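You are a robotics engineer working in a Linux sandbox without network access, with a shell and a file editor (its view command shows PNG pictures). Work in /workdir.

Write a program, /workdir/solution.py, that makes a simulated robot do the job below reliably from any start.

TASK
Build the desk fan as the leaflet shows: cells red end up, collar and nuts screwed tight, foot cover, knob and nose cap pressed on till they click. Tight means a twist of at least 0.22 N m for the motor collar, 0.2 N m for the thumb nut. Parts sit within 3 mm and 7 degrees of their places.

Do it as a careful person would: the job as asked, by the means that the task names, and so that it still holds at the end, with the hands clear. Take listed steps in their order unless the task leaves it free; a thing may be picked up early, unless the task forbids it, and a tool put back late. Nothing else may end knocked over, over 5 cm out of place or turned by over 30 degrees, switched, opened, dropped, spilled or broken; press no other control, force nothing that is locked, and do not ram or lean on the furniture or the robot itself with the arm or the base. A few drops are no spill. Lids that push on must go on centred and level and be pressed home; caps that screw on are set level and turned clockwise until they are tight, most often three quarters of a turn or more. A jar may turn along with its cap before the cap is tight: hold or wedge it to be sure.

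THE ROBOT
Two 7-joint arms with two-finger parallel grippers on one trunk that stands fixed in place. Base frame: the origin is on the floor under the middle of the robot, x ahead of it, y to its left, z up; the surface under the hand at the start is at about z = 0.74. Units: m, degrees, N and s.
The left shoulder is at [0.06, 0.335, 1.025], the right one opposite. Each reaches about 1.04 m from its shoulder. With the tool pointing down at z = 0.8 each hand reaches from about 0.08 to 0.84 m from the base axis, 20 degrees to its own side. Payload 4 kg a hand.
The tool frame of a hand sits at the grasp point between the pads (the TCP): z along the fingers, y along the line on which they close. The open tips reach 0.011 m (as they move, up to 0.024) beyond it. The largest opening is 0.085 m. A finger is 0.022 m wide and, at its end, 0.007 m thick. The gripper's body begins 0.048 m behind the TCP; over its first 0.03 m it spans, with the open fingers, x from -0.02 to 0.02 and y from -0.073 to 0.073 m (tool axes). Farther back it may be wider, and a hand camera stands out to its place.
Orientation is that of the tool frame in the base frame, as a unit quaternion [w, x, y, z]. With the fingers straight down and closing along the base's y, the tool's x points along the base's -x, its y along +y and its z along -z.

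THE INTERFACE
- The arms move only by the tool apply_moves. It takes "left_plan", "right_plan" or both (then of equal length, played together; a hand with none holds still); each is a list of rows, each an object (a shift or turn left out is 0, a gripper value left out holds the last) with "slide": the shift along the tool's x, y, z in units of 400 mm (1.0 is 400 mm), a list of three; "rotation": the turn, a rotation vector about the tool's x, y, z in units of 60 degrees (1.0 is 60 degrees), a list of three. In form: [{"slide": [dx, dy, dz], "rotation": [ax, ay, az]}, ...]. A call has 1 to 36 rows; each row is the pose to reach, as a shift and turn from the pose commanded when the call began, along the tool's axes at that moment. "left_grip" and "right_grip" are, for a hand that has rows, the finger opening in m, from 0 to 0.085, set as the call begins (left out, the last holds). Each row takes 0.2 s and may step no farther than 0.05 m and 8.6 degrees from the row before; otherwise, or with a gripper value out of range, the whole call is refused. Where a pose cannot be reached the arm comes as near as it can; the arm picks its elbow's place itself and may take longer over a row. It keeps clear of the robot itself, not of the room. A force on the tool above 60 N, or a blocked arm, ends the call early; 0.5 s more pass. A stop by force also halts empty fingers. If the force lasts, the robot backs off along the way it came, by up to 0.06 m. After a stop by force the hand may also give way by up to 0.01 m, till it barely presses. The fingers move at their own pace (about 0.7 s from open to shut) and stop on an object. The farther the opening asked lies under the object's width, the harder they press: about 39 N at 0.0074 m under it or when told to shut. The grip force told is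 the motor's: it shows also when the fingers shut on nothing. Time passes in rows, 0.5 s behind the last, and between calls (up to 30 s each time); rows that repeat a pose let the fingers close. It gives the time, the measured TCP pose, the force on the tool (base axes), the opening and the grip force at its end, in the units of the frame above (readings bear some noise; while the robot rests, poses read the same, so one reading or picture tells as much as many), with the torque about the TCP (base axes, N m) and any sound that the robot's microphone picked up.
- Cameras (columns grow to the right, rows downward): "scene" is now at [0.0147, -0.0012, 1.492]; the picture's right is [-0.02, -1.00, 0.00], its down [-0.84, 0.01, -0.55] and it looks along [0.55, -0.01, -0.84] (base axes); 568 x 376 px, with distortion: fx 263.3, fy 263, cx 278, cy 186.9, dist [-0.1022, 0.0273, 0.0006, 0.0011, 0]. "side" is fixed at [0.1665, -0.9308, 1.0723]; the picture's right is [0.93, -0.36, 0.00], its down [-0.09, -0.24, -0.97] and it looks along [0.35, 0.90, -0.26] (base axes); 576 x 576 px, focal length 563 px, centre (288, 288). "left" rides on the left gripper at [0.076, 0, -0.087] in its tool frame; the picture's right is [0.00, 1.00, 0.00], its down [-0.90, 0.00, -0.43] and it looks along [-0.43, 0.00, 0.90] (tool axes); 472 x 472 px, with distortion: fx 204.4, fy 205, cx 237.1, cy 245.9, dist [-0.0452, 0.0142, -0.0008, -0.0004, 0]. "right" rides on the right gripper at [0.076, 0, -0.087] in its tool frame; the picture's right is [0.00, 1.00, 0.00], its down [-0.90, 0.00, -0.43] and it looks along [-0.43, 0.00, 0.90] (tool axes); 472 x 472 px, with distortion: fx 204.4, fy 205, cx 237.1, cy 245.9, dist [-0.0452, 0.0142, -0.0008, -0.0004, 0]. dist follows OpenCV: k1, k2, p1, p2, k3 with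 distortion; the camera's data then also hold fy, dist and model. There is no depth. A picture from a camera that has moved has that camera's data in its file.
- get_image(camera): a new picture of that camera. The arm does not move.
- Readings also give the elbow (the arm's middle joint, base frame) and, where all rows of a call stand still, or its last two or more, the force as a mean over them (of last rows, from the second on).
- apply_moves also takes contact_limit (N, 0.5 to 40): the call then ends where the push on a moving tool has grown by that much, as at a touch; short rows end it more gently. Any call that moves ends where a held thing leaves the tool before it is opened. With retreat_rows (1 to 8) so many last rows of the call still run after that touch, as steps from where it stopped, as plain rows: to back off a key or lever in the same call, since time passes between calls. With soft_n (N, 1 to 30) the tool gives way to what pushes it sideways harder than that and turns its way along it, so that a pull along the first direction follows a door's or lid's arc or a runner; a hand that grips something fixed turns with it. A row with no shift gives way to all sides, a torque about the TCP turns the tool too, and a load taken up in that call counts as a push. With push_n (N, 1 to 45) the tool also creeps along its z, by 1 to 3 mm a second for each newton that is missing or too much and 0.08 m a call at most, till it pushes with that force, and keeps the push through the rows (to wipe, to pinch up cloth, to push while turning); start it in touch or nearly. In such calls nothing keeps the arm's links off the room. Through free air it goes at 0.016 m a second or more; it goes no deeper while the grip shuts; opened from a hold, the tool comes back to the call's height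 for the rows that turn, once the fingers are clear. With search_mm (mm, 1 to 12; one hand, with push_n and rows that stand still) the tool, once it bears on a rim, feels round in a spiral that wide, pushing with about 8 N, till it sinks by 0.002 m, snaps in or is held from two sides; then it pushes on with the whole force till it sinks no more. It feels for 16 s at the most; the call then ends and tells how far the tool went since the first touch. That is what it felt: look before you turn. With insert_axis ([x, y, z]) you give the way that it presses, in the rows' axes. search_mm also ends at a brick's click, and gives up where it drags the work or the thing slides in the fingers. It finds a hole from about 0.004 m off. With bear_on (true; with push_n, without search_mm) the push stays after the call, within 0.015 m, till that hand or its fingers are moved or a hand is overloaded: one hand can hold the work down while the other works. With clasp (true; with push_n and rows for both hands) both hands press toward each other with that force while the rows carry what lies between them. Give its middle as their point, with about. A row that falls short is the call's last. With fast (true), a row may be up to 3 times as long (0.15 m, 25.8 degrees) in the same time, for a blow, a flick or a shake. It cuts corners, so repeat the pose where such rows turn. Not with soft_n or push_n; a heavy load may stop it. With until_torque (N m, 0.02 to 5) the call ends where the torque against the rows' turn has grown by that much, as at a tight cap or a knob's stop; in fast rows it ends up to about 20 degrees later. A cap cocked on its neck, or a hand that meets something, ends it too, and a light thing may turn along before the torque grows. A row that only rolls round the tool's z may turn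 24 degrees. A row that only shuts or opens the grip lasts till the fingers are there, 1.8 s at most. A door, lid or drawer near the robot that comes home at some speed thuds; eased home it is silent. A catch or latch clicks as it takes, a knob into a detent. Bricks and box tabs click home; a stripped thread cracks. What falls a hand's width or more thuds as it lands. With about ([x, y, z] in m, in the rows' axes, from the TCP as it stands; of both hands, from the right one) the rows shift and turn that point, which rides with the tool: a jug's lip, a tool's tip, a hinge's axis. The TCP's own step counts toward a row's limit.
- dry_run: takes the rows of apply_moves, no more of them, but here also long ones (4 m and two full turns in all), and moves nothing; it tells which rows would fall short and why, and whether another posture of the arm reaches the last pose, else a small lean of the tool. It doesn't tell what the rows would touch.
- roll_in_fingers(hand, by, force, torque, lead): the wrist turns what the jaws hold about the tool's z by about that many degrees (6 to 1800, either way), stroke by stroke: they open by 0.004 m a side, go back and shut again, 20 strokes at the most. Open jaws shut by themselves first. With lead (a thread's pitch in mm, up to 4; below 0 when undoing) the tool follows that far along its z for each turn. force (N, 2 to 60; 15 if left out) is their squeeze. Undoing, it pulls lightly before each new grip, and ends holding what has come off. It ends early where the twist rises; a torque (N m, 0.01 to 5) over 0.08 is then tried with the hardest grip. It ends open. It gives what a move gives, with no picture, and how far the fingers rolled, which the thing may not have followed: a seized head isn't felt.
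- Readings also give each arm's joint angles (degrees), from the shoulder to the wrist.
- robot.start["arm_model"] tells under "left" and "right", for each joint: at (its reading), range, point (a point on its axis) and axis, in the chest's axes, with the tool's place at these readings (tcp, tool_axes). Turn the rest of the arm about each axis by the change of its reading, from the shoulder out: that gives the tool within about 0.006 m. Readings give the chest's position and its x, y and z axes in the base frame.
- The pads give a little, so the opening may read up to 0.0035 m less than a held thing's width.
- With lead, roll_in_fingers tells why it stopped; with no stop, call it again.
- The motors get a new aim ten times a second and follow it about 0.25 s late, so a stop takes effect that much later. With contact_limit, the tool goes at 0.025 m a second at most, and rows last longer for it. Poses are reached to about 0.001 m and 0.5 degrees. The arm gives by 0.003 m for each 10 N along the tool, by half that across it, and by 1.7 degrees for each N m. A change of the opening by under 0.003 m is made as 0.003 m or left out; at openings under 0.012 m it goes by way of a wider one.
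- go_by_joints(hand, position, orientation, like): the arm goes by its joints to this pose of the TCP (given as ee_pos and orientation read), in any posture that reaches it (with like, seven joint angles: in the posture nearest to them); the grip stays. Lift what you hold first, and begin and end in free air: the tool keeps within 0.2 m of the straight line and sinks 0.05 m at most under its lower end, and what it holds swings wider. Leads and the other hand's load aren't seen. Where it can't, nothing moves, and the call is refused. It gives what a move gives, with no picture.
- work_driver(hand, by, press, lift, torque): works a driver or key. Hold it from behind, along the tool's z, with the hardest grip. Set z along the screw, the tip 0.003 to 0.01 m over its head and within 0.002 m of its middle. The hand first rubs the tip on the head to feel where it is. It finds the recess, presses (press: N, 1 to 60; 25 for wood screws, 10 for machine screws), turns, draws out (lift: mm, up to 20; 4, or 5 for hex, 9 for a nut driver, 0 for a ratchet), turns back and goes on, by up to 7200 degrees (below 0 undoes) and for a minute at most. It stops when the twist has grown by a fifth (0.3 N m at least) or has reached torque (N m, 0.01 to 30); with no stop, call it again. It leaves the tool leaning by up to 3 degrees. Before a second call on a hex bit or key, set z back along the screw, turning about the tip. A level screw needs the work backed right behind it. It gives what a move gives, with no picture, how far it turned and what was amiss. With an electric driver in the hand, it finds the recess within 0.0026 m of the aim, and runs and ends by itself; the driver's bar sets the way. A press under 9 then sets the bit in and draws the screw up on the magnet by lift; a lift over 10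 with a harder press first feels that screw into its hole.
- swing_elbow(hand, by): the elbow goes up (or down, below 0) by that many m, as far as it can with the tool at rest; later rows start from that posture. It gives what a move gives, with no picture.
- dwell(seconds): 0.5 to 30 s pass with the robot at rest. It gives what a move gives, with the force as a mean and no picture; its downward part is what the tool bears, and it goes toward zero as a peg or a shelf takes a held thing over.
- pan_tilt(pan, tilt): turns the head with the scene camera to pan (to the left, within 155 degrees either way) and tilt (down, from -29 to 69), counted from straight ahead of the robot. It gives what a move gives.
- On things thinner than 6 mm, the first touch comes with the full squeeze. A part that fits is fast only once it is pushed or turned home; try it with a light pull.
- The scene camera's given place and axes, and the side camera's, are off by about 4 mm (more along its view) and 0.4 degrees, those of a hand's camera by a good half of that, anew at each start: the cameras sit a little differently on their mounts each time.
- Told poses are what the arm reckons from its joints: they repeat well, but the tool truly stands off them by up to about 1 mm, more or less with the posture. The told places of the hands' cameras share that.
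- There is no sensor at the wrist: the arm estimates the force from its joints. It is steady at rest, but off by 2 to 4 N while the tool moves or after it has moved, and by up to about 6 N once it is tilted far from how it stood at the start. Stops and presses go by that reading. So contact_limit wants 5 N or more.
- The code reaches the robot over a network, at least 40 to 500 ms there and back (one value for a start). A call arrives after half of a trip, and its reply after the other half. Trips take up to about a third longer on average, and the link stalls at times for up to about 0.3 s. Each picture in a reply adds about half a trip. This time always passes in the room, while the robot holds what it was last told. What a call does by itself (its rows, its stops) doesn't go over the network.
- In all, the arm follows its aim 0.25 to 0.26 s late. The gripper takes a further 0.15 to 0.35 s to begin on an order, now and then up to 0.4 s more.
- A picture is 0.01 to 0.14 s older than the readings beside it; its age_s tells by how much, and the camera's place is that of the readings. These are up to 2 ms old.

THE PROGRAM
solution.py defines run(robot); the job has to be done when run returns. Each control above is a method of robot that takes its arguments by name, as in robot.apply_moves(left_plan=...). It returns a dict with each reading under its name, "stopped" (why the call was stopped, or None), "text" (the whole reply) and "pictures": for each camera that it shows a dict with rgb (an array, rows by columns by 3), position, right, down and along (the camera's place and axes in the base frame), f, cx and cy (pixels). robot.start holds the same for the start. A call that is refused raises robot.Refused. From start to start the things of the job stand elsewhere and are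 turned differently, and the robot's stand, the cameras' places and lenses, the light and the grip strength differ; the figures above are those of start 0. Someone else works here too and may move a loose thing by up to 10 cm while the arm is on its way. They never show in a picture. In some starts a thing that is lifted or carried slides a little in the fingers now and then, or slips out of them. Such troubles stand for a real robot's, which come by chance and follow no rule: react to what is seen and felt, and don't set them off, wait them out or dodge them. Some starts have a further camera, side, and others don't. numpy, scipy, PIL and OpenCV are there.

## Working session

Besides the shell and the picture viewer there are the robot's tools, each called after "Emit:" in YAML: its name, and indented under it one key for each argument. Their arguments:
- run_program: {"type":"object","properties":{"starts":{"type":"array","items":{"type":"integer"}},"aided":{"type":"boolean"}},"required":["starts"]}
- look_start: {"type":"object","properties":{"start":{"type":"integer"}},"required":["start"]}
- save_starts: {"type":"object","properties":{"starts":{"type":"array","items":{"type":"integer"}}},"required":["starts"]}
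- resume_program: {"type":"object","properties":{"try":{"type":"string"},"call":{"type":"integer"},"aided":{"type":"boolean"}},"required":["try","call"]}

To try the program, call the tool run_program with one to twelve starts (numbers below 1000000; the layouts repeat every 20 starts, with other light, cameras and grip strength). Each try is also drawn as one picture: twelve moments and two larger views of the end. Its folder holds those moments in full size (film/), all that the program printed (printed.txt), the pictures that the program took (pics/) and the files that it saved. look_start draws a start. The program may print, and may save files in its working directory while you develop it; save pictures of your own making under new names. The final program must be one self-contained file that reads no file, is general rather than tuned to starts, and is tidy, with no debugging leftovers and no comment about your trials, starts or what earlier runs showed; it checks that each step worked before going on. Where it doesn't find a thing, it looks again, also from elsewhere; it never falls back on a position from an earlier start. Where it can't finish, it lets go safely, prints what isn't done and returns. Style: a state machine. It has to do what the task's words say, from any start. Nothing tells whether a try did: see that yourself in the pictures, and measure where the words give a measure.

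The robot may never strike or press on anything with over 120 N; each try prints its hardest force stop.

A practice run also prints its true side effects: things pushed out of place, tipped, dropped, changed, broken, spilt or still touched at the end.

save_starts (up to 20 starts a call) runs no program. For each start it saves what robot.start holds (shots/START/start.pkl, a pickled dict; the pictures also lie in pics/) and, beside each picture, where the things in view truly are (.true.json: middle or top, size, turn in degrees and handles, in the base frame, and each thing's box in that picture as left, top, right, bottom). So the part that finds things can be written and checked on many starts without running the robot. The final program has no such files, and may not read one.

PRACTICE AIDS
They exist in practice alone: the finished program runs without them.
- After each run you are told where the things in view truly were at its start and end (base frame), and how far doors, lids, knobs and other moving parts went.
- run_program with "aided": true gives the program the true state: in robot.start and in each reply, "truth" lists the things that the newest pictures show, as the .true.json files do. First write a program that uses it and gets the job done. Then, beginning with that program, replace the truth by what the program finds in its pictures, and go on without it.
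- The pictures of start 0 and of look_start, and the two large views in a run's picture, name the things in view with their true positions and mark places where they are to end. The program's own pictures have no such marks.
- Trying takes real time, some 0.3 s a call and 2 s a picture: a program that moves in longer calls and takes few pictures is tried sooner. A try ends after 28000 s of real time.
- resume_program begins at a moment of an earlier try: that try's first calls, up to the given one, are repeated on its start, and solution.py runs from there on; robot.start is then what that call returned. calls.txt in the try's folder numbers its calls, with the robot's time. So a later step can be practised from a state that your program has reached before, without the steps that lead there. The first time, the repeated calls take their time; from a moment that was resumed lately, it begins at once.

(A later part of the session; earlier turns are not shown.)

```bash
cd /workdir; cat src/d_bench.py; cat src/z_dev.py
```

```text
# ---------------------------------------------------------------- the bench as far as it is known

TABLE_HEIGHT = 0.74
FIXED = 1e-4
LYING_FLAT = (4, 4, 0.3, 0.2, 0.2, 5)     # the freedom of a fit: mm and degrees
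IN_JIG = (1.5, 1.5, 0.5, FIXED, FIXED, 0.5)
LEANING = (4, 4, 4, 8, 8, 8)
LEAST_MERIT, GOOD_MERIT = 0.22, 0.42
NEARBY = 0.13
PLACED, PLACED_TURN = 3 * MM, 7


@dataclass(eq=False)
class Part(Body):
    """pose is None while the part is lost or in a hand."""
    kind: Kind = None
    seat: int = None                # the seat that it is in
    last_seen: np.ndarray = None
    disturbed: bool = False         # it may lie any way up
    fast: bool = False              # it has clicked, or has been felt to be tight
    tries: int = 0

    def place(self, pose):
        self.pose = pose
        if pose is not None:
            self.last_seen = self.middle


@dataclass
class Sighting:
    pose: np.ndarray
    freedom: tuple
    colour: float       # the share of its pixels that have the right colour
    edges: float        # the share of its edge points that have an edge under them
    count: int          # how many edge points show
    hole: float
    adrift: float       # how far it floats over all else or is sunk into the floor

    @property
    def merit(self):
        doubt = (0.85 if self.freedom == LEANING else 1) / (1 + (self.adrift / (6 * MM)) ** 4)
        return self.colour * self.edges * doubt * (1 + 0.15 * self.hole)


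class Bench:
    def __init__(self):
        self.base, self.jig, self.tray = Body(BASE), Body(JIG), Body(TRAY)
        self.fixtures = []
        self.parts = [Part(kind.shape, kind=kind) for kind in LEAFLET_ORDER for _ in kind.seats]
        self.table = TABLE_HEIGHT
        self.outline = None     # of all that stood on the table at the start

    def bodies(self, *without):
        return [body for body in (self.base, self.jig, self.tray, *self.fixtures, *self.parts)
                if body.pose is not None and body not in without]

    def assembly(self):
        return [self.base, *[part for part in self.parts if part.seat is not None]]

    def seat(self, kind, number):
        return self.base.pose @ frame(kind.seats[number])

    def free_seats(self, kind):
        taken = [part.seat for part in self.parts if part.kind is kind]
        return [number for number in range(len(kind.seats)) if number not in taken]

    def seat_under(self, part):
        """The seat that the part stands in, down to its thread or its catch at least, and how far it is from home."""
        for number in self.free_seats(part.kind):
            seat = nearest_likeness(part.kind, self.seat(part.kind, number), part.pose)
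            offset = part.middle - apply(seat, part.shape.middle)
            if norm(offset[:2]) < PLACED and abs(offset[2]) < part.kind.catch + PLACED \
                    and norm(turn_of(seat[:3, :3].T @ part.pose[:3, :3])[:3 if part.kind.symmetry else 2]) < PLACED_TURN:
                return number, offset[2]
        return None, None

    def cloud(self, *without):
        return np.vstack([apply(body.pose, body.shape.cloud) for body in self.bodies(*without)])

    def skyline(self, *without):
        return Skyline(self.cloud(*without), self.floor)

    def floor(self, points):
        """The height of the table or the tray under the points."""
        if self.tray.pose is None:
            return np.full(np.shape(points)[:-1], self.table)
        return self.table + TRAY_FLOOR * np.all(abs(apply(inverse(self.tray.pose), points)[..., :2]) < TRAY_HALF, axis=-1)

    def ground(self, low, high, gap, *without):
        """A grid of points on whatever is uppermost."""
        points = level_grid(low, high, self.table, gap)
        tops = np.full(points.shape[:2], 0.0)
        cloud = self.cloud(*without)
        cells = np.round((cloud[:, :2] - low) / gap).astype(int)
        inside = np.all((cells >= 0) & (cells < tops.shape[::-1]), axis=1)
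        np.maximum.at(tops, (cells[inside, 1], cells[inside, 0]), cloud[inside, 2])
        points[..., 2] = np.maximum(self.floor(points), cv2.morphologyEx(tops, cv2.MORPH_CLOSE, np.ones((3, 3))))
        return points

    def free_spots(self, part, radius, near):
        """A few spots of level floor with room for the part, each with a cost."""
        points = level_grid(self.outline.min(axis=0), self.outline.max(axis=0), 0, 0.01).reshape(-1, 3)
        points[:, 2] = self.floor(points)
        inside = np.array([cv2.pointPolygonTest(self.outline, tuple(point[:2]), True) for point in points])
        room = cKDTree(self.cloud(part)[:, :2]).query(points[:, :2])[0] - radius
        for other in set(self.bodies(part)) & set(self.parts):
            room[norm((points - other.middle)[:, :2]) < 0.7 * other.shape.radius] = 0
        costs = 6 * norm((points - near)[:, :2]) + 25 * np.maximum(0, 0.04 - room)
        costs[(inside < 0.03) | (room < 8 * MM)] = np.inf
        spots = []
        while len(spots) < 6 and costs.min() < np.inf:
            spots.append((points[costs.argmin()], costs.min()))
            costs[norm(points - spots[-1][0]) < 0.05] = np.inf
        return spots

    def find_fixtures(self, view):
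        """Finds the jig, the tray and the leaflet roughly in a view of the whole table; tells whether it did."""
        view.learn_table(np.array([0.58, -0.05, self.table]))
        points = level_grid((0.2, -0.9), (1.1, 0.6), self.table + 5 * MM, 3 * MM)
        teal = points[top_view([view], 'teal', points) > 0.5]
        for body, colour, bridged in ((self.jig, 'red', 0.03), (self.tray, 'tray', 0.01)):
            size = np.sort(np.ptp(body.shape.corners, axis=0)[:2])
            found = [self.square_pose(body, middle, yaw)
                     for middle, sides, yaw in blobs(top_view([view], colour, points) > 0.4, points, 6 * MM, bridged)
                     if norm(np.sort(sides) - size) < 0.08]
            if body is self.jig:
                found = [pose for pose in found if np.sum(norm(teal - pose[:3, 3]) < 0.075) > 200]
            else:
                found = [pose for pose in found if norm(pose[:3, 3] - self.jig.pose[:3, 3]) < 0.5]
            if not found:
                return False
            body.pose = found[0]
        self.base.pose = self.jig.pose.copy()
        self.fixtures = [Body(LEAFLET, find_leaflet(view, self.jig.pose[:3, 3]))]
        return True

    def move_base(self, motion):
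        for body in self.assembly():
            body.pose = motion @ body.pose

    def fit_base(self, views, held):
        """Follows the base as it shifts in the jig, if enough of it shows."""
        others = [held, *[body for body in self.bodies() if body not in self.assembly()]]
        moved = fit(self.assembly(), views, others, IN_JIG, (3, 2, 2, 1.5))
        if edge_support([Body(body.shape, moved @ body.pose) for body in self.assembly()], views, others)[0] > 0.3:
            self.move_base(moved)

    def fit_mount(self, camera, views):
        """Fits the empty base and the camera's mount together; tells whether they agree.

        The base's rims have two edges each, which a fit can mistake for one another, so it has several goes.
        """
        goes = []
        for x, y in itertools.product((0, -3 * MM, 3 * MM), repeat=2):
            camera.mount_error = frame((x, y, 0))
            pose = fit([self.base], views, [self.jig], (3, 3, 0.7, FIXED, FIXED, 1), (6, 5, 4, 3, 3, 2, 2, 1.5, 1.5),
                       camera=camera) @ self.base.pose
            goes.append((edge_support([Body(BASE, pose)], views, [self.jig])[0], pose, camera.mount_error))
            if goes[-1][0] > 0.68:
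                break
        support, self.base.pose, camera.mount_error = max(goes, key=lambda go: go[0])
        self.jig.pose = self.base.pose.copy()
        return support > 0.45

    def fit_jig(self, views):
        middle = self.jig.middle[:2]
        points = level_grid(middle - 0.2, middle + 0.2, self.table + 5 * MM, 2 * MM)
        for centre, _, yaw in blobs(top_view(views, 'red', points) > 0.5, points, 6 * MM, 0.03)[:1]:
            self.jig.pose = self.square_pose(self.jig, centre, yaw)
            self.base.pose = self.jig.pose.copy()

    def square_pose(self, body, middle, yaw):
        """The pose of a plate on the table that is about square with the robot, from its blob."""
        return frame([*middle, self.table], turn(Z, wrap(4 * yaw) / 4)) @ frame(-body.shape.middle * (1 - Z))

    def sighting(self, part, pose, views, freedom=None, patches=None):
        """How well the views bear out the part in this pose, or in the one that its edges are fitted to."""
        others = self.bodies(part)
        if freedom:
            pose = fit([Body(part.shape, pose)], views, others, freedom, (5, 4, 3, 2, 2, 1.5)) @ pose
        body = Body(part.shape, pose)
        patches = patches or [Patch(view, part.shape, body.middle, 1.3 * part.shape.radius, others) for view in views]
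        cloud = apply(pose, part.shape.cloud)
        adrift = (cloud[:, 2] - self.floor(cloud)).min()
        if adrift > 2 * MM:
            adrift = min(adrift, cKDTree(cloud).query(self.cloud(part), distance_upper_bound=0.03)[0].min())
        return Sighting(pose, freedom, colour_match(patches, pose), *edge_support([body], views, others),
                        hole_shows(views, part.kind, pose) if part.kind.hole else 0, adrift)

    def identify(self, part, mark, point, views, upright=False):
        """The best sighting of the part, any way up, with that mark over this point of the ground."""
        kind, shape, others = part.kind, part.shape, self.bodies(part)
        mark = mark.corners.mean(axis=0)
        reach = norm(shape.corners - mark).max()
        patches = [Patch(view, shape, point + 0.4 * reach * Z, 1.15 * reach + 0.006, others) for view in views]
        trials = [(up, LYING_FLAT) for up in faces(kind)[:1 if upright else None]]
        if not upright and norm(self.cloud(part)[:, :2] - point[:2]).min() < reach:
            trials += [(up, LEANING) for up in faces(kind) + slants(kind)]
        found = []
        for up, freedom in trials:
            poses = []
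            for yaw in np.arange(0, (kind.symmetry or 1) if abs(up[2]) == 1 else 360, min(15, 0.6 / shape.radius)):
                axes = turn(Z, yaw) @ swing(up, Z)
                poses.append(frame(point - axes @ mark * (1, 1, 0) - (shape.corners @ axes[2]).min() * Z, axes))
            best = max(poses, key=lambda pose: colour_match(patches, pose))
            if colour_match(patches, best) < 0.2:
                continue
            best = climb(patches, best, shape, freedom)
            if colour_match(patches, best) < 0.4:
                continue
            found.append(self.sighting(part, best, views, freedom, patches))
            if abs(up[2]) < 0.1 and not kind.reversible:
                other_way = turned(found[-1].pose, turn(best[:3, :3] @ up, 180), apply(found[-1].pose, shape.middle))
                found.append(self.sighting(part, other_way, views, freedom, patches))
        return max(found, key=lambda sighting: sighting.merit, default=None)

    def clues(self, part, mark, views, low, high):
        """Points of the ground between low and high over which an unexplained blob may be that mark."""
        size = np.sort(np.ptp(mark.corners, axis=0))
        hollow = getattr(mark, 'bore', 0) > 0.5 * size[2] / 2
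        ground = self.ground(low, high, 2 * MM, part)
        found = []
        for height in {mark.corners[:, 2].mean(), min(np.ptp(part.shape.corners, axis=0)) / 2}:
            share = top_view(views, mark.colour, ground + height * Z, self.bodies(part))
            for least in (0.55, 0.25):
                for middle, sides, _ in blobs(share > least, ground, 0 if hollow else min(0.5 * size[0], 0.012)):
                    if 0.4 * size[1] < max(sides) + 2 * MM < 2.6 * part.shape.radius \
                            and all(norm(point[:2] - middle) > 0.5 * size[1] for point in found):
                        column, row = np.round((middle - low) / (2 * MM)).astype(int)
                        heights = ground[max(0, row - 2):row + 3, max(0, column - 2):column + 3, 2]
                        found.append(np.append(middle, np.median(heights)))
        return found

    def search(self, part, views, low, high, upright=False):
        """All sightings of the part in the views, the best first."""
        found = [self.identify(part, mark, point, views, upright)
                 for mark in part.shape.marks for point in self.clues(part, mark, views, low, high)]
        found = sorted(filter(None, found), key=lambda sighting: -sighting.merit)
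        middles = [apply(sighting.pose, part.shape.middle) for sighting in found]
        return [sighting for n, sighting in enumerate(found) if sighting.merit > LEAST_MERIT
                and all(norm(middles[n] - better) > part.shape.radius for better in middles[:n])]

    def take_stock(self, kind, views, low, high):
        """Finds the parts of a kind as they were laid out, and the holders that cells stand in."""
        missing = [part for part in self.parts if part.kind is kind and part.pose is None]
        sample = Part(CELL_IN_HOLDER if kind is CELL else kind.shape, kind=kind)
        found = self.search(sample, views, low, high, upright=kind is not COVER) if missing else []
        for part, sighting in zip(missing, found):
            part.place(sighting.pose)
            if kind is CELL:
                self.fixtures.append(Body(CELL_HOLDER, sighting.pose))

    def locate(self, part, views):
        """Fits the part to the views where it was, or else looks for it round there; tells whether they show it."""
        found = []
        if part.pose is not None:
            found = [self.sighting(part, part.pose, views, LYING_FLAT if self.lies_flat(part) else LEANING)]
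        any_way_up = part.disturbed or not found or found[0].hole < 0
        if any_way_up or found[0].merit < GOOD_MERIT:
            low, high = part.last_seen[:2] - NEARBY, part.last_seen[:2] + NEARBY
            found += self.search(part, views, low, high, upright=not any_way_up and part.pose[2, 2] > 0.99)
        best = max(found, default=None,
                   key=lambda sighting: sighting.merit - norm(apply(sighting.pose, part.shape.middle) - part.last_seen) * 2)
        part.place(best.pose if best and best.merit > LEAST_MERIT else None)
        return part.pose is not None

    def still_there(self, part, view, earlier):
        """Whether a new view shows the part where the earlier ones did; it is fitted to them all."""
        if self.sighting(part, part.pose, [view]).colour < 0.4:
            return False
        freedom = LYING_FLAT if self.lies_flat(part) else LEANING
        alone = self.sighting(part, part.pose, [view], freedom)
        if norm(apply(alone.pose, part.shape.middle) - part.middle) > 3 * MM:
            return False
        part.place(self.sighting(part, part.pose, [view, *earlier], freedom).pose)
        return True

    def lies_flat(self, part):
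        return abs(part.pose[2, :3]).max() > np.cos(np.radians(1.5))

    def check_neighbours(self, part, views):
        """Finds again those loose parts round the part that the views no longer show in their places."""
        for other in self.parts:
            if other is not part and other.seat is None and other.pose is not None \
                    and norm(other.middle - part.last_seen) < NEARBY + other.shape.radius:
                sighting = self.sighting(other, other.pose, views)
                if sighting.count > 40 and sighting.colour < 0.3 and not self.locate(other, views):
                    other.disturbed = True


def find_leaflet(view, jig):
    """The leaflet's pose, from the line behind the jig along which the table gives way to paper."""
    best, gap = (-np.inf, None), 4 * MM
    for yaw in range(-30, 31, 2):
        pose = frame(jig, turn(Z, yaw))
        points = apply(pose, level_grid((0.08, -0.4), (0.3, 0.4), 0, gap))
        paper = view.sample(view.tones[..., 2].copy(), points) > view.camera.table_tone[2] + 0.35
        paper = cv2.blur(np.float32(paper & (view.sample(view.share('teal'), points) < 0.5)), (3, round(LEAFLET_WIDTH / gap)))
        step = paper[:, 4:] - paper[:, :-4]
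        row, column = np.unravel_index(step.argmax(), step.shape)
        if step.max() > best[0]:
            best = step.max(), frame(points[row, column + 2], pose[:3, :3] @ turn(Y, LEAFLET_LEAN))
    return best[1]


def likenesses(kind, pose):
    """The poses in which the part looks the same as in this one."""
    level = np.cross(Z, pose[:3, 2])
    if not kind.symmetry and norm(level) > 0.05:
        pose = frame(pose[:3, 3], swing(pose[:3, 1], unit(level) * np.sign(level @ pose[:3, 1] + 1e-9)) @ pose[:3, :3])
    flips = [np.eye(4)] + [turned(np.eye(4), turn(X, 180), kind.shape.middle)] * kind.reversible
    return [pose @ flip @ frame(axes=turn(Z, a)) for flip in flips for a in range(0, 360, kind.symmetry or 15)]


def nearest_likeness(kind, pose, other):
    return min(likenesses(kind, pose), key=lambda likeness: norm((likeness - other)[:3, :3].ravel()))


def faces(kind):
    """The part's own directions that can point up when it lies flat."""
    ups = [Z] if kind.reversible else [Z, -Z]
    return ups + ([X, Y] if kind.symmetry == 180 else [X] if kind.shape.radius < 0.05 else [])


def slants(kind):
    """Those that may point up when it leans on something."""
    angles = (25, 60, 120, 155) if kind.shape.radius < 0.05 else (20,)
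    return [turn(axis, a) @ Z for a in angles for axis in ((X, Y) if kind.symmetry == 180 else (Y,))]


# ================= DEV =================
import time as _time, pickle as _pickle, traceback as _tb, builtins as _b
np.set_printoptions(suppress=True, linewidth=200, precision=2)
_T0 = _time.time(); _RESUME = None; _LOG = None; _J = None
def _log(*a):
    global _LOG
    if _LOG is None: _LOG = open('log.txt', 'w')
    _b.print(*a, file=_LOG, flush=True)
def print(*a): _log('>>', *a); (_b.print(*a) if 'in its place' not in str(a[0]) else None)
def _pp(T): return 'None' if T is None else f'{(T[:3,3]*1e3).round(1)} t{angle(T[:3,2],Z):.1f} y{bearing(T[:3,0]):.0f}'
_NAMES = {'motor':'desk fan motor','cell':'blue cell','rotor':'white fan rotor','drum':'fan drum','bush':'orange bush'}
class _Robot:
    def __init__(s, r): s._r = r; s.start = r.start; s.Refused = r.Refused; s.n = 0; s.truth = r.start.get('truth') or []; s.t = 0
    def __getattr__(s, name):
        f = getattr(s._r, name)
        def g(**kw):
            s.n += 1; r = f(**kw); s.t = r.get('time_s', s.t)
            if name == 'get_image': s.truth = r.get('truth') or []
            h = 'left' if 'left_plan' in kw else 'right'
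            opts = {k: (round(v, 4) if isinstance(v, float) else v) for k, v in kw.items() if not k.endswith('plan') and k != 'insert_axis'}
            if name == 'apply_moves' and opts.get('contact_limit') in (25, 40) and not r['stopped']: _PUSH.append(f"{r[h + '_ee_pos'][2]*1e3:.1f}/{r[h + '_contact_force'][2]:.0f}{r.get('heard') or ''}")
            elif name == 'apply_moves' and (r['stopped'] or r.get('heard') or 'out of reach' in r['text'] or set(opts) - {h + '_grip', 'until_torque'}):
                _log(f'      #{s.n}', len(kw[h + '_plan']), opts, (np.array(r[h + '_ee_pos']) * 1e3).round(1), 'w', r[h + '_grip_width'], 'F', r[h + '_contact_force'], 'T', r[h + '_torque'], r.get('heard') or '', (r['stopped'] or '').replace(' (right hand)','').replace(' (left hand)','').split(';')[0][11:130], *[x for x in r['text'].split('\n') if ('search_mm' in opts and 'since' in x) or 'out of reach' in x])
            return r
        return g
def _truth(kind, point):
    c = [t for t in _J.robot.truth if t['name'] == _NAMES.get(kind.name, kind.name)]
    if not c: return ''
    t = min(c, key=lambda t: norm(np.array(t['centre']) - point))
    return f"TRUTH d={((point - t['centre'])*1e3).round(1)} tilt {t['tilt']} yaw {t['yaw']} z {t['foot_top_z']}"
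def _s(x): return f'{_pp(x.pose)} c{x.colour:.2f} e{x.edges:.2f} n{x.count} h{x.hole} m{x.merit:.2f}'
def _wrap(cls, name, after):
    f = getattr(cls, name)
    def g(self, *a, **k):
        t = _time.time(); r = f(self, *a, **k); after(self, r, _time.time() - t, *a, **k); return r
    g.__name__ = name; setattr(cls, name, g)
def _dump(tag, obj):
    with open(f'{tag}_{_J.robot.n}.pkl', 'wb') as f: _pickle.dump(obj, f)
def _benchstate(b):
    return dict(base=b.base.pose, jig=b.jig.pose, tray=b.tray.pose, fixtures=[x.pose for x in b.fixtures], outline=b.outline, parts=[(p.pose, p.seat, p.last_seen, p.disturbed, p.tries) for p in b.parts],
                cams={a.side: (a.camera.mount_error, a.camera.table_tone) for a in _J.arms}, views=_VIEWS, part=b.parts.index(_J.part) if _J.part else None,
                load=_J.arm.load.pose if _J.arm.load else None, tool=_J.arm.pose, side=_J.arm.side)
_VIEWS = []; _STATES = []
_wrap(Arm, 'view', lambda s, r, t: _VIEWS.append((_J.robot.n, s.side, s.pose, s.width)))
_wrap(Bench, 'search', lambda s, r, t, p, v, *a, **k: _log(f'   search {p.kind.name} {t:.1f}s:', ' | '.join(_s(x) for x in r[:5])))
_wrap(Bench, 'locate', lambda s, r, t, p, v: _log(f'   locate {p.kind.name}', r and _s(s.sighting(p, p.pose, v)), r and _truth(p.kind, p.middle)))
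_wrap(Bench, 'still_there', lambda s, r, t, p, v, e: _log('   still', r, _s(s.sighting(p, p.pose, [v])), _truth(p.kind, p.middle)))
_wrap(Bench, 'fit_base', lambda s, r, t, v, *a, **k: _log('   base', (s.base.pose[:3, 3] * 1e3).round(1), round(bearing(s.base.pose[:3, 0]), 2), np.round(edge_support(s.assembly(), v, [s.jig, *a]), 2)))
_wrap(Bench, 'fit_mount', lambda s, r, t, c, v: _log(f'   mount {t:.1f}s', (s.base.pose[:3, 3] * 1e3).round(1), round(bearing(s.base.pose[:3, 0]), 2), np.round(edge_support([s.base], v, [s.jig]), 2), (c.mount_error[:3, 3] * 1e3).round(1), turn_of(c.mount_error[:3, :3]), c.table_tone))
def _load(s, r, t, v, *a): _log('   load', (apply(s.arm.load.pose, s.plan.grip.centre) * 1e3).round(1), turn_of((s.arm.load.pose @ s.plan.hold)[:3, :3]).round(1), 'w', s.arm.width, np.round(edge_support([s.arm.held], [v], []), 2), _truth(s.part.kind, s.arm.held.middle))
_wrap(Job, 'fit_load', _load)
_wrap(Job, 'load_has_slid', lambda s, r, t, v: (r or t > 0.5) and (_log(f'   slid? {r} {t:.1f}s'), _load(s, r, t, v)))
_wrap(Job, 'twist', lambda s, r, t, a: _log(f'   twist {r:.2f} gap {s.gap()*1e3:.1f}'))
_wrap(Arm, 'push', lambda s, r, t, f: _log(f'   push {f}: clicks {s.clicks}', _PUSH[:], _PUSH.clear() or ''))
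_PUSH = []
def _plan(s, r, t):
    p = s.plan
    if r.__name__ in ('look', 'choose'): return _log(f'   plan {t:.1f}s none')
    a = p.arm
    _log(f'   plan {t:.1f}s {a.side} seat {p.seat} cost {p.cost:.1f} w{p.grip.width*1e3:.0f} tip {(apply(p.hold, fingertip(p.grip.width)*Z)*1e3).round(1)}', *[f'| lean {angle((x.pose@p.hold)[:3,2],-Z):.0f} tw {a.twist(x.pose@p.hold):.0f} op {x.opening*1e3:.0f} fall {x.fall*1e3:.1f} c {x.cost:.1f} {_pp(x.pose)}' for x in (p.start, p.goal)])
_wrap(Job, 'make_plan', _plan); _wrap(Job, 'new_goal', _plan)
def _check(s, r, t):
    p = s.part; x = max((s.bench.sighting(p, raised(p.pose, h * MM), s.views, LEANING) for h in (0, 3, 6)), key=lambda x: x.merit)
    _log('   check', r.__name__, _s(x), 'off', ((apply(x.pose, p.shape.middle) - p.middle) * 1e3).round(1), _truth(p.kind, p.middle))
_wrap(Job, 'check', _check)
def _state(name):
    f = getattr(Job, name)
    def g(self):
        _log(f'{name.upper()} {self.part.kind.name if self.part else ""} #{self.robot.n} t={self.robot.t:.0f} r={_time.time()-_T0:.0f}', f'gap {self.gap()*1e3:.1f}' if self.arm.load and name in ('release', 'press', 'screw', 'back_off') else '')
        if self.bench.outline is not None: _STATES.append((name, self.robot.n, {**_benchstate(self.bench), 'views': len(_VIEWS)}))
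        if name in ('look', 'dropped') and self.bench.outline is not None: _pickle.dump((_VIEWS, _STATES, _benchstate(self.bench)), open('states.pkl', 'wb'))
        return f(self)
    g.__name__ = name; setattr(Job, name, g)
for _n in 'survey look search make_plan pick carry put_down dropped back_off insert press press_with_tips new_goal screw release check'.split(): _state(_n)
def run(robot):
    global _J
    t = _time.time(); rb = _Robot(robot)
    if _RESUME: rb.start = {**robot.start, 'pictures': {s: {**p, 'rgb': np.zeros((472, 472, 3), np.uint8)} for s, p in _RESUME['pics'].items()}}; rb.n = _RESUME['n']
    _J = job = Job(rb)
    if _RESUME:
        st, b = _RESUME['st'], job.bench
        b.base.pose, b.jig.pose, b.tray.pose, b.outline = st['base'], st['jig'], st['tray'], st['outline']
        b.fixtures = [Body(CELL_HOLDER if i else LEAFLET, p) for i, p in enumerate(st['fixtures'])]
        for p, x in zip(b.parts, st['parts']): p.pose, p.seat, p.last_seen, p.disturbed, p.tries = x; p.tries = 0
        for a in job.arms: a.camera.mount_error, a.camera.table_tone = st['cams'][a.side]
        job.arm = job.arms[st['side'] == 'right']; job.part = b.parts[st['part']]; job.survey = job.look
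        for p in b.parts:
            if p.seat is not None: p.pose = p.pose @ frame((0, 0, b.seat(p.kind, p.seat)[2, 3] - p.pose[2, 3]))
    try:
        try: job.work()
        except GiveUp as reason: print('Giving up:', reason)
        job.finish()
    except Exception: print(_tb.format_exc()[-900:])
    _pickle.dump((_VIEWS, _STATES, _benchstate(job.bench)), open('states.pkl', 'wb')); print(f'real {_time.time()-t:.0f}s')
```

```bash
cd /workdir; cat src/c_vision.py; cat lg.py; cat lib.py; cat ov.py; cat res.py; cat ed.py; cat mk.sh
```

```text
# ---------------------------------------------------------------- pictures

# For each colour the mean and the spread of log(red/green), log(blue/green) and log(brightness),
# all counted from the table top's.
COLOURS = {
    'table': [((0, 0, -0.1), (0.028, 0.03, 0.3))],
    'tray': [((0.135, -0.155, 0.15), (0.03, 0.04, 0.4))],
    'dark': [((0.08, 0.01, -0.6), (0.035, 0.055, 0.24)), ((0.08, -0.04, -1.1), (0.07, 0.1, 0.35)),
             ((-0.3, -0.35, -0.65), (0.1, 0.1, 0.35))],
    'grey': [((0.08, 0.03, -0.1), (0.032, 0.04, 0.13))],
    'white': [((0.06, 0.04, 0.55), (0.04, 0.045, 0.25))],
    'teal': [((-0.32, -0.08, 0), (0.1, 0.05, 0.6))],
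    'orange': [((0.68, -0.5, -0.1), (0.16, 0.14, 0.5))],
    'red': [((0.68, 0, -0.2), (0.2, 0.11, 0.45))],
    'blue': [((-0.35, 0.42, -0.5), (0.12, 0.12, 0.45))],
    'brass': [((0.28, -0.68, -0.2), (0.09, 0.2, 0.6))],
}
OTHER_COLOUR = 2.0
HOLE_CONTRAST = 0.08


def tones(rgb):
    smooth = cv2.GaussianBlur(rgb, (0, 0), 0.8) + 4
    red, green, blue = np.log(smooth).transpose(2, 0, 1)
    return np.dstack([red - green, blue - green, np.log(smooth.mean(axis=2))])


def likelihoods(tone):
    return {name: sum(np.exp(-0.5 * np.sum(((tone - np.float32(mean)) / np.float32(spread)) ** 2, axis=-1))
                      / np.float32(np.prod(spread)) for mean, spread in modes)
            for name, modes in COLOURS.items()}


class Camera:
    """One camera's lens, and what is learnt about it: how it really sits and how it shows the table top."""

    def __init__(self, picture):
        self.matrix = np.array([[picture['f'], 0, picture['cx']], [0, picture.get('fy', picture['f']), picture['cy']], [0, 0, 1]])
        self.distortion = np.array(picture.get('dist', np.zeros(5)), float)
        self.height, self.width = picture['rgb'].shape[:2]
        pixels = np.stack(np.meshgrid(np.arange(self.width), np.arange(self.height)), -1).astype(float)
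        flat = cv2.undistortPointsIter(pixels.reshape(-1, 1, 2), self.matrix, self.distortion, None, None, (3, 20, 1e-6))
        self.rays = unit(np.dstack([flat.reshape(pixels.shape), np.ones(pixels.shape[:2])]))
        self.mount_error = np.eye(4)
        self.table_tone = None


class View:
    """A picture. Its methods take and give points in the base frame."""

    def __init__(self, camera, picture, fingers=None):
        self.camera, self.fingers = camera, fingers
        self.rgb = picture['rgb'].astype(np.float32)
        u, _, v = np.linalg.svd(np.array([picture['right'], picture['down'], picture['along']]).T)
        self.told = frame(picture['position'], u @ v)
        self.tones = tones(self.rgb)
        self.shares = None

    @property
    def pose(self):
        return self.told @ self.camera.mount_error

    @property
    def eye(self):
        return self.pose[:3, 3]

    def project(self, points):
        local = apply(inverse(self.pose), np.reshape(points, (-1, 3)))
        x, y = np.clip(local[:, :2] / np.maximum(local[:, 2:], 1e-3), -2, 2).T
        k1, k2, p1, p2, k3 = self.camera.distortion
        r = x * x + y * y
        scale = 1 + r * (k1 + r * (k2 + r * k3))
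        bent = np.column_stack([x * scale + 2 * p1 * x * y + p2 * (r + 2 * x * x),
                                y * scale + 2 * p2 * x * y + p1 * (r + 2 * y * y)])
        return bent * np.diag(self.camera.matrix)[:2] + self.camera.matrix[:2, 2]

    def rays(self, rows, columns):
        return self.camera.rays[rows, columns].reshape(-1, 3) @ self.pose[:3, :3].T

    def shows(self, points, bodies=(), slack=0.5 * MM):
        """Which points lie in the picture with neither the fingers nor one of the bodies before them."""
        pixels, offsets = self.project(points), np.reshape(points, (-1, 3)) - self.eye
        inside = np.all((pixels > 6) & (pixels < [self.camera.width - 6, self.camera.height - 6]), axis=1)
        return inside & (first_hit(self.blockers(bodies), self.eye, unit(offsets)) > norm(offsets) - slack)

    def blockers(self, bodies):
        return [*bodies, self.fingers] if self.fingers else bodies

    def share(self, colour):
        """For each pixel the chance that it shows this colour."""
        if self.shares is None:
            likely = likelihoods(self.tones - self.camera.table_tone)
            total = sum(likely.values()) + OTHER_COLOUR
            self.shares = {name: value / total for name, value in likely.items()}
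            dark, grey, white = (self.shares[name] for name in ('dark', 'grey', 'white'))
            self.shares.update(dark=dark + grey, white=white + grey, steel=dark + grey + white + 0.6 * self.shares['tray'])
        return self.shares[colour]

    def learn_table(self, middle):
        """Takes that tone round this point of the table as the table's which makes most sense of all the others."""
        points = level_grid(middle[:2] - (0.2, 0.35), middle[:2] + (0.15, 0.35), middle[2], 6 * MM)
        seen = self.sample(self.tones, points).reshape(-1, 3)[self.shows(points)]
        tone = max(seen[::len(seen) // 150 + 1],
                   key=lambda tone: np.log(sum(likelihoods(seen - tone).values()) + OTHER_COLOUR).sum())
        for window in ((0.05, 0.05, 0.4), (0.04, 0.04, 0.3)):
            tone = np.median(seen[np.all(abs(seen - tone) < window, axis=1)], axis=0)
        self.camera.table_tone, self.shares = tone, None

    def sample(self, image, points):
        pixels = self.project(points).astype(np.float32).reshape(*np.shape(points)[:2], 2)
        return cv2.remap(image, pixels[..., 0], pixels[..., 1], cv2.INTER_LINEAR)

    def find_edges(self, pixels, normals, reach):
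        """How far along each normal the nearest edge lies, in pixels, and how clear it is."""
        steps = np.arange(-reach - 2, reach + 2.01, 0.5)
        profiles = 0
        for aside in (-1, 0, 1):
            line = (pixels + aside * normals[:, ::-1] * (1, -1))[:, None] + steps[:, None] * normals[:, None]
            line = line.astype(np.float32)
            profiles = profiles + cv2.remap(self.rgb, line[..., 0], line[..., 1], cv2.INTER_CUBIC, None, cv2.BORDER_REPLICATE)
        slope = norm(gaussian_filter1d(profiles / 3, 1.0, axis=1, order=1)) * 2
        peaks = (slope >= np.roll(slope, 1, axis=1)) & (slope > np.roll(slope, -1, axis=1)) & (abs(steps) <= reach)
        merit = peaks * slope * np.exp(-0.5 * (steps / (0.6 * reach)) ** 2)
        best, rows = np.clip(merit.argmax(axis=1), 1, len(steps) - 2), np.arange(len(pixels))
        before, top, after = (slope[rows, best + k] for k in (-1, 0, 1))
        offsets = steps[best] + 0.25 * np.clip((before - after) / np.minimum(before - 2 * top + after, -1e-6), -1, 1)
        return offsets, np.clip((top - 4) / 14, 0, 1) * peaks.any(axis=1)


# ---------------------------------------------------------------- fitting a shape's edges to pictures

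EDGE_NOISE = 0.7    # pixels
EDGE_COUNT = 80     # more edge points of one picture tell no more than so many


def measure_edges(view, bodies, others, reach):
    """For the bodies' edge points that show: the point, the pixels it crosses per m, the offset and its weight."""
    points, tangents = [], []
    for body in bodies:
        eye = apply(inverse(body.pose), view.eye)
        lines = np.vstack([line for solid in body.shape.solids for line in solid.outline(eye)])
        points.append(apply(body.pose, lines[:, :3]))
        tangents.append(lines[:, 3:] @ body.pose[:3, :3].T)
    points, tangents = np.vstack(points), np.vstack(tangents)
    shown = view.shows(points, [*bodies, *others])
    points, tangents = points[shown], tangents[shown]
    if not len(points):
        return points, points, np.zeros(0), np.zeros(0)
    pixels = view.project(points)
    slopes = np.stack([view.project(points + 1e-5 * axis) - pixels for axis in (X, Y, Z)], axis=2) / 1e-5
    normals = unit(np.einsum('nij,nj->ni', slopes, tangents))[:, ::-1] * (1, -1)
    offsets, clearness = view.find_edges(pixels, normals, reach)
    return points, np.einsum('ni,nij->nj', normals, slopes), offsets, clearness / (1 + (offsets / (0.25 * reach)) ** 2)


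def motion_rows(points, gradients, pivot):
    """How the edges' offsets change with a shift (m) and a turn (degrees) along the pivot frame's axes."""
    moments = np.radians(np.cross(points - pivot[:3, 3], gradients))
    return np.hstack([gradients @ pivot[:3, :3], moments @ pivot[:3, :3]])


def motion(step):
    return frame(step[:3], turn(step[3:]))


def fit(bodies, views, others, freedom, reaches=(4, 3, 2, 2, 1.5), axes=np.eye(3), camera=None):
    """The motion that lays the bodies' edges, moved as one, on those in the views.

    freedom says how far they may be off, in mm and degrees along axes. With camera its mount is fitted too.
    """
    pivot = frame(bodies[0].middle, axes)
    spread = np.concatenate([np.multiply(freedom, [MM] * 3 + [1] * 3), [3 * MM] * 3 + [0.3] * 3])
    total, moved = np.zeros(12), np.eye(4)
    for reach in reaches:
        weight, pull = np.diag(spread ** -2), -total / spread ** 2
        for view in views:
            now = [Body(body.shape, moved @ body.pose) for body in bodies]
            points, gradients, offsets, trust = measure_edges(view, now, others, reach)
            rows = np.hstack([motion_rows(points, gradients, pivot),
                              -motion_rows(points, gradients, view.pose) * (view.camera is camera)])
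            trust = trust * EDGE_COUNT / max(EDGE_COUNT, trust.sum()) / EDGE_NOISE ** 2
            weight += rows.T @ (rows * trust[:, None])
            pull += rows.T @ (trust * offsets)
        step = np.linalg.solve(weight, pull)
        total += step
        moved = pivot @ motion(total[:6]) @ inverse(pivot)
        if camera:
            camera.mount_error = camera.mount_error @ motion(step[6:])
    return moved


def edge_support(bodies, views, others, reach=2.5):
    """The share of the bodies' edge points that have an edge under them, and how many points show."""
    trust = np.concatenate([measure_edges(view, bodies, others, reach)[3] for view in views])
    return (trust.mean() if len(trust) else 0.0), len(trust)


def fit_swing(body, tool, pinch, view):
    """The best pose for a body that may have slid along the pads and swung about the point that they pinch."""
    lever = norm(apply(body.pose, body.shape.corners) - pinch).max()
    swings = spaced(-45, 45, min(9, np.degrees(3 * MM / lever)))
    guesses = [Body(body.shape, turned(shifted(body.pose, slide * MM * tool[:3, 2]), turn(tool[:3, 1], degrees), pinch))
               for slide in (0, 3, 6, 10) for degrees in swings]
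    guesses.sort(key=lambda guess: -edge_support([guess], [view], [], 8)[0])
    fitted = [Body(body.shape, fit([guess], [view], [], (2, 0.5, 3, 0.5, 6, 0.5), (7, 5, 4, 3, 2, 1.5), tool[:3, :3]) @ guess.pose)
              for guess in guesses[:8]]
    return max(fitted, key=lambda guess: edge_support([guess], [view], [])[0])


# ---------------------------------------------------------------- matching a shape's colours to pictures

class Patch:
    """The pixels of a view round a point, on which a shape is tried in many poses."""

    def __init__(self, view, shape, point, radius, others):
        distance = norm(point - view.eye)
        corners = view.project(point + radius * np.array(list(itertools.product((-1, 1), repeat=3))))
        low = np.clip(corners.min(axis=0), 4, None).astype(int)
        high = np.clip(corners.max(axis=0), None, [view.camera.width - 4, view.camera.height - 4]).astype(int)
        high = np.maximum(high, low)
        stride = max(1, int(max(high - low) / 70))
        window = slice(low[1], high[1], stride), slice(low[0], high[0], stride)
        self.eye, self.rays, self.size = view.eye, view.rays(*window), view.rgb[window].shape[:2]
        self.shape, self.solids = shape, (*shape.solids, *shape.open_solids)
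        self.shares = np.array([view.share(solid.colour)[window].ravel() if solid.colour else np.full(len(self.rays), np.nan)
                                for solid in self.solids])
        self.blocked = first_hit(view.blockers(others), self.eye, self.rays)
        own = shape.marks[0].colour
        alike = [body for body in others if any(solid.colour == own for solid in body.shape.solids)]
        self.stray = self.shares[0] * (self.blocked > distance) * np.isinf(first_hit(alike, self.eye, self.rays))
        rim = max(1, round(min(0.4 * shape.radius, 0.012) / distance * view.camera.matrix[0, 0] / stride))
        self.rim = cv2.getStructuringElement(cv2.MORPH_ELLIPSE, (2 * rim + 1, 2 * rim + 1))
        self.stride = stride

    def tally(self, pose):
        """The pixels that have the colour which the pose gives them, and those that it covers or should cover."""
        if not len(self.rays):
            return np.zeros(2)
        hits = self.shape.hits(pose, self.eye, self.rays, self.solids)
        nearest = hits.min(axis=0)
        covered = np.isfinite(nearest)
        shown = np.flatnonzero(nearest < self.blocked)
        shares = self.shares[hits[:, shown].argmin(axis=0), shown]
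        around = cv2.dilate(covered.reshape(self.size).astype(np.uint8), self.rim).ravel() > covered
        return np.array([np.nansum(shares), np.isfinite(shares).sum() + self.stray[around].sum()]) * self.stride ** 2


def colour_match(patches, pose):
    right, counted = sum(patch.tally(pose) for patch in patches)
    return right / (counted + 12 * len(patches))


def climb(patches, pose, shape, freedom):
    """The pose nearby that matches the colours best, moved only in the ways that freedom leaves open."""
    best = colour_match(patches, pose)
    sizes = [min(0.3 * shape.radius, 0.008)] * 3 + [min(16, 0.5 / shape.radius)] * 3
    steps = np.diag(sizes)[np.array(freedom) > 1]
    for scale, step, sign in itertools.product((1, 1, 0.5, 0.5, 0.25), steps, (1, -1)):
        for _ in range(4):
            pivot = frame(apply(pose, shape.middle))
            tried = pivot @ motion(sign * scale * step) @ inverse(pivot) @ pose
            match = colour_match(patches, tried)
            if match < best + 0.002:
                break
            best, pose = match, tried
    return pose


def fit_slide(body, along, view, others):
    """How far the body has slid in that direction; 0 unless the view leaves no doubt."""
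    patches = [Patch(view, body.shape, body.middle, 1.3 * body.shape.radius + 0.01, others)]
    slides = np.arange(11) * MM
    guesses = [Body(body.shape, shifted(body.pose, slide * along)) for slide in slides]
    merits = [colour_match(patches, guess.pose) * edge_support([guess], [view], [], 4)[0] for guess in guesses]
    return slides[np.argmax(merits)] * (max(merits) > max(0.12, 1.2 * merits[0], 1.05 * merits[1]))


def hole_shows(views, kind, pose):
    """From 1 if the views show the part's hole at the end where the pose puts it, to -1 if at the other end."""
    ring = np.array([0.4, 2.6])[:, None, None] * kind.hole[1] * MM * np.array([heading(a) for a in range(0, 360, 30)])
    votes = []
    for view, end in itertools.product(views, (0, 1)):
        points = apply(pose, ring + 2 * end * kind.shape.middle)
        if angle(pose[:3, 2] * (2 * end - 1), view.eye - points[0, 0]) < 62 and view.shows(points).all():
            middle, around = np.median(view.sample(view.tones[..., 2].copy(), points), axis=1)
            votes.append(np.sign(around - middle - HOLE_CONTRAST) * (1 if end == kind.hole[0] else -1))
    return np.mean(votes) if votes else 0


def top_view(views, colour, points, bodies=()):
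    """For a grid of points the share of the colour in the views that show them, nan where none does."""
    total, count = np.zeros(points.shape[:2]), np.zeros(points.shape[:2])
    alike = [body for body in bodies if any(solid.colour == colour for solid in body.shape.solids)]
    for view in views:
        shown = view.shows(points, bodies)
        shown &= np.isinf(first_hit(alike, view.eye, unit(points.reshape(-1, 3) - view.eye)))
        shown = shown.reshape(count.shape)
        total += shown * np.sqrt(view.sample(view.share(colour), points))
        count += shown
    return (total / np.where(count, count, np.nan)) ** 2


def blobs(mask, points, least=0.0, bridged=0.0):
    """The rectangles round a mask's blobs, the largest first; gaps are bridged and thin things left out."""
    mask = mask.astype(np.uint8)
    for operation, width in ((cv2.MORPH_CLOSE, bridged), (cv2.MORPH_OPEN, least)):
        size = round(width / norm(points[0, 1, :2] - points[0, 0, :2])) | 1
        mask = cv2.morphologyEx(mask, operation, cv2.getStructuringElement(cv2.MORPH_ELLIPSE, (size, size)))
    count, labels = cv2.connectedComponents(mask)
    found = [cv2.minAreaRect(points[labels == label][:, :2].astype(np.float32) / MM) for label in range(1, count)]
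    found = [(np.array(middle) * MM, np.array(sides) * MM, yaw) for middle, sides, yaw in found]
    return sorted(found, key=lambda blob: -np.prod(blob[1]))


def level_grid(low, high, height, gap):
    x, y = np.meshgrid(np.arange(low[0], high[0], gap), np.arange(low[1], high[1], gap))
    return np.dstack([x, y, np.full(x.shape, height)])
# lg.py RUN from_pattern_or_call [nlines] : compact log
import sys,re
L=open(f'/workdir/runs/{sys.argv[1]}/log.txt').read().split('\n'); a=sys.argv[2]; n=int(sys.argv[3]) if len(sys.argv)>3 else 40
i=next(k for k,l in enumerate(L) if (a.isdigit() and (m:=re.search(r'#(\d+)',l)) and int(m.group(1))>=int(a)) or (not a.isdigit() and re.search(a,l)))
i=max(0,i-(int(sys.argv[4]) if len(sys.argv)>4 else 0))
for l in L[i:i+n]:
    l=re.sub(r' +',' ',l).replace('[ ','[').replace(' ]',']').replace("{'contact_limit': ",'{c').replace('the force on the tool changed by as much as was asked','touch').replace('the torque grew by the amount asked','torque')
    l=re.sub(r' r=\d+','',l); l=re.sub(r' T \[[^]]*\]','',l) if 'until' not in l else l
    l=re.sub(r"(push \d+: clicks \d) \[('[^']*').*('[^']*', '[^']*')\]",r'\1 \2..\3',l)
    print(l[:int(sys.argv[5]) if len(sys.argv)>5 else 210])
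import glob,json,time,sys,pickle
exec(''.join(open(f).read() for f in sorted(glob.glob('/workdir/src/[a-g]_*.py'))))
import dev
np.set_printoptions(suppress=True,linewidth=170,precision=2)
def mkview(cam,f,w=0.085):
    p=dev.loadcam(f); v=View(cam,p)
    Rm=np.array([[0,1,0],[-0.902,0,-0.4317],[-0.4317,0,0.902]]).T
    v.fingers=Body(hand_shape(w),v.told@inverse(frame(CAMERA,Rm))); return v
def draw(v,bodies,k=1,others=None,col=(255,0,255),im=None):
    im=cv2.resize(v.rgb.astype(np.uint8),None,fx=k,fy=k,interpolation=cv2.INTER_CUBIC) if im is None else im
    for b in bodies:
        if b.pose is None: continue
        eye=apply(inverse(b.pose),v.eye); L=[]
        for s in b.shape.solids:
            e=s.edges
            if not any(x.edges for x in b.shape.solids): s.edges='tb'
            L+=s.outline(eye); s.edges=e
            
        P=apply(b.pose,np.vstack(L)[:,:3]); P=P[v.shows(P,[x for x in (others or bodies) if x.pose is not None])]
        for u in (v.project(P)+.5)*k-.5: im[int(round(u[1])),int(round(u[0]))]=col
    return im
def pp(T): return f'{(T[:3,3]*1e3).round(1)} t{angle(T[:3,2],Z):.0f} y{bearing(T[:3,0]):.0f}'
class Run:
    def __init__(s,name):
        s.d=glob.glob(f'/workdir/runs/{name}*')[0] if not name.count('_') else f'/workdir/runs/{name}'
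        s.V,s.S,s.end=pickle.load(open(s.d+'/states.pkl','rb')); s.cams={}
        for side in ('left','right'):
            c=Camera(dev.loadcam(glob.glob(f'{s.d}/pics/*_{side}.png')[0])); c.mount_error,c.table_tone=s.end['cams'][side]; s.cams[side]=c
    def view(s,n):
        n,side,tool,w=[v for v in s.V if v[0]==n][0]
        k=[v[0] for v in s.V if v[1]==side].index(n); fs=sorted(glob.glob(f'{s.d}/pics/*_{side}.png'),key=lambda f:int(f.split('/')[-1].split('_')[0])); fs=fs[len(fs)-sum(v[1]==side for v in s.V):]
        v=View(s.cams[side],dev.loadcam(fs[k]),Body(hand_shape(w),tool)); v.n=n; return v
    def views(s,lo,hi): return [s.view(v[0]) for v in s.V if lo<=v[0]<=hi]
    def bench(s,n=None):
        st=s.end if n is None else [x[2] for x in s.S if x[1]>=n][0]; b=Bench(); s.st=st
        b.base.pose,b.jig.pose,b.tray.pose,b.outline=st['base'],st['jig'],st['tray'],st['outline']
        b.fixtures=[Body(CELL_HOLDER if i else LEAFLET,p) for i,p in enumerate(st['fixtures'])]
        for p,x in zip(b.parts,st['parts']): p.pose,p.seat,p.last_seen,p.disturbed,p.tries=x
        b.part=b.parts[st['part']] if st['part'] is not None else None
        b.held=Body(b.part.shape,st['tool']@st['load']) if st['load'] is not None else None
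        return b
def ss(x): return f'{pp(x.pose)} c{x.colour:.2f} e{x.edges:.2f} n{x.count} h{x.hole} m{x.merit:.2f}'
def crop(v,bodies,at,r,size=300,others=None,raw=False):
    u=v.project(at)[0]; h=r*204/norm(at-v.eye); k=max(1,round(size/2/h)); im=draw(v,[] if raw else bodies,k,others)
    im=cv2.getRectSubPix(im,(int(2*h*k),)*2,tuple((u+.5)*k-.5)); im=cv2.resize(im,(size,size),interpolation=cv2.INTER_LINEAR); cv2.putText(im,str(getattr(v,'n','')),(3,15),0,0.5,(255,255,0),1); return im
class FakeRobot:
    def __init__(s,run):
        s.start={'pictures':{k:dev.loadcam(glob.glob(f'{run.d}/pics/*_{k}.png')[0]) for k in('left','right')}}
        for k in('left','right'): s.start[k+'_orientation']=[0,0,1,0]; s.start[k+'_ee_pos']=[.4,0,1]; s.start[k+'_grip_width']=.085
    class Refused(Exception): pass
# ov.py RUN lo hi [state_n] [radius]: overlay of the model on the views
exec(open('lib.py').read())
r=Run(sys.argv[1]); lo,hi=int(sys.argv[2]),int(sys.argv[3]); b=r.bench(int(sys.argv[4]) if len(sys.argv)>4 and sys.argv[4]!='-' else hi)
B=b.bodies()+([b.held] if b.held else [])
if len(sys.argv)>5:
    at=b.held.middle if b.held else b.part.last_seen
    ims=[crop(v,B,at,float(sys.argv[5]),380,raw=raw) for raw in (1,0) for v in r.views(lo,hi)]; dev.save('v/a.png',dev.mosaic(ims,max(2,len(ims)//2)))
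else:
    ims=[draw(v,B)[:400] for v in r.views(lo,hi)]
    for i,v in zip(ims,r.views(lo,hi)): cv2.putText(i,str(v.n),(3,15),0,0.5,(255,255,0),1)
    dev.save('v/a.png',dev.mosaic(ims,4))
# res.py RUN call [extra.py]: solution.py that resumes at the LOOK state that began at this call
import sys,glob,pickle,base64,json,subprocess
d='runs/'+sys.argv[1]; V,S,end=pickle.load(open(d+'/states.pkl','rb')); n=int(sys.argv[2])
st=[x for x in S if x[1]==n and x[0]=='look'][0][2]
pics={s:json.load(open(glob.glob(f'{d}/pics/*_{s}.json')[0])) if glob.glob(f'{d}/pics/*_{s}.json') else json.load(open(glob.glob(f"runs/*_{sys.argv[1].split('_')[1]}/pics/000_{s}.json")[0])) for s in ('left','right')}
open('/tmp/res.py','w').write(f"import base64\n_RESUME=_pickle.loads(base64.b64decode({base64.b64encode(pickle.dumps(dict(st=st,n=n,pics=pics)))!r}))\n")
subprocess.run(['sh','mk.sh','/tmp/res.py',*sys.argv[3:]])
def sub(f,a,b,n=1):
    import glob
    f=glob.glob(f'/workdir/src/{f}_*.py')[0] if len(f)==1 else f
    s=open(f).read(); assert a in s,(f,a[:60]); open(f,'w').write(s.replace(a,b,n))
def cut(f,a,b,new):
    import glob
    f=glob.glob(f'/workdir/src/{f}_*.py')[0] if len(f)==1 else f
    s=open(f).read(); i=s.index(a); j=s.index(b,i+1) if b else len(s); open(f,'w').write(s[:i]+new+s[j:])
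cd /workdir; cat src/[a-g]_*.py src/z_dev.py $@ > solution.py; python -c "import solution" && wc -l solution.py
```

```bash
cd /workdir; for s in 1 8 11 15 16; do echo == $s; grep -n '>>' runs/021_start$s/log.txt | grep -v 'in its place' | head -12; grep -c '' runs/021_start$s/log.txt; done; ls runs | tail -20
```

```text
== 1
85:>> The cell has slid in the fingers.
128:>> The foot cover has slid in the fingers.
234:>> The front guard has slipped out of the fingers.
1082:>> The thumb nut has slipped out of the fingers.
1088:>> The thumb nut seems to lie where the fingers cannot take it.
1091:>> Giving up: the thumb nut does not go into its place
1092:>> Not done: thumb nut
1093:>> real 27385s
1093
== 8
56:>> The motor collar has slipped out of the fingers.
151:>> The foot cover has slid in the fingers.
485:>> The thumb nut has slipped out of the fingers.
684:>> The thumb nut has slipped out of the fingers.
947:>> The thumb nut has slipped out of the fingers.
964:>> The thumb nut has slipped out of the fingers.
967:>> Blocked: the hand leans on something
970:>> Blocked: the hand leans on something
973:>> Blocked: the hand leans on something
976:>> Blocked: the hand leans on something
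979:>> Blocked: the hand leans on something
982:>> Giving up: the thumb nut does not go into its place
984
== 11
134:>> The foot cover has slid in the fingers.
397:>> The thumb nut has slipped out of the fingers.
400:>> Blocked: stopped in row 4 (right hand): the held thing left the tool; the commanded pose is now the measured one
420:>> The thumb nut has slipped out of the fingers.
423:>> Blocked: stopped in row 5 (right hand): the held thing left the tool; the commanded pose is now the measured one
440:>> The thumb nut has slipped out of the fingers.
466:>> The thumb nut has slipped out of the fingers.
469:>> Blocked: stopped in row 3 (right hand): the held thing left the tool; the commanded pose is now the measured one
481:>> Blocked: stopped in row 8 (right hand): the arm was blocked (hand on something outside); the commanded pose is now the measured one
482:>> Giving up: the thumb nut does not go into its place
484:>> Not done: thumb nut, thumb nut, thumb nut
485:>> real 6110s
485
== 15
125:>> The foot cover has slid in the fingers.
157:>> The foot cover has slid in the fingers.
255:>> The front guard has slipped out of the fingers.
500:>> The thumb nut has slipped out of the fingers.
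553:>> The thumb nut has slipped out of the fingers.
557:>> Blocked: stopped in row 13 (right hand): the held thing left the tool; the commanded pose is now the measured one
564:>> Giving up: the thumb nut does not go into its place
565:>> Not done: thumb nut, thumb nut, thumb nut, thumb nut
566:>> real 6481s
566
== 16
135:>> The foot cover has slid in the fingers.
155:>> The foot cover has slid in the fingers.
642:>> The fan is built.
643:>> real 10196s
643
017_start2
017_start3
017_start4
017_start5
017_start6
017_start7
018_start1
020_start0
021_start1
021_start11
021_start12
021_start13
021_start14
021_start15
021_start16
021_start4
021_start5
021_start6
021_start8
021_start9
```

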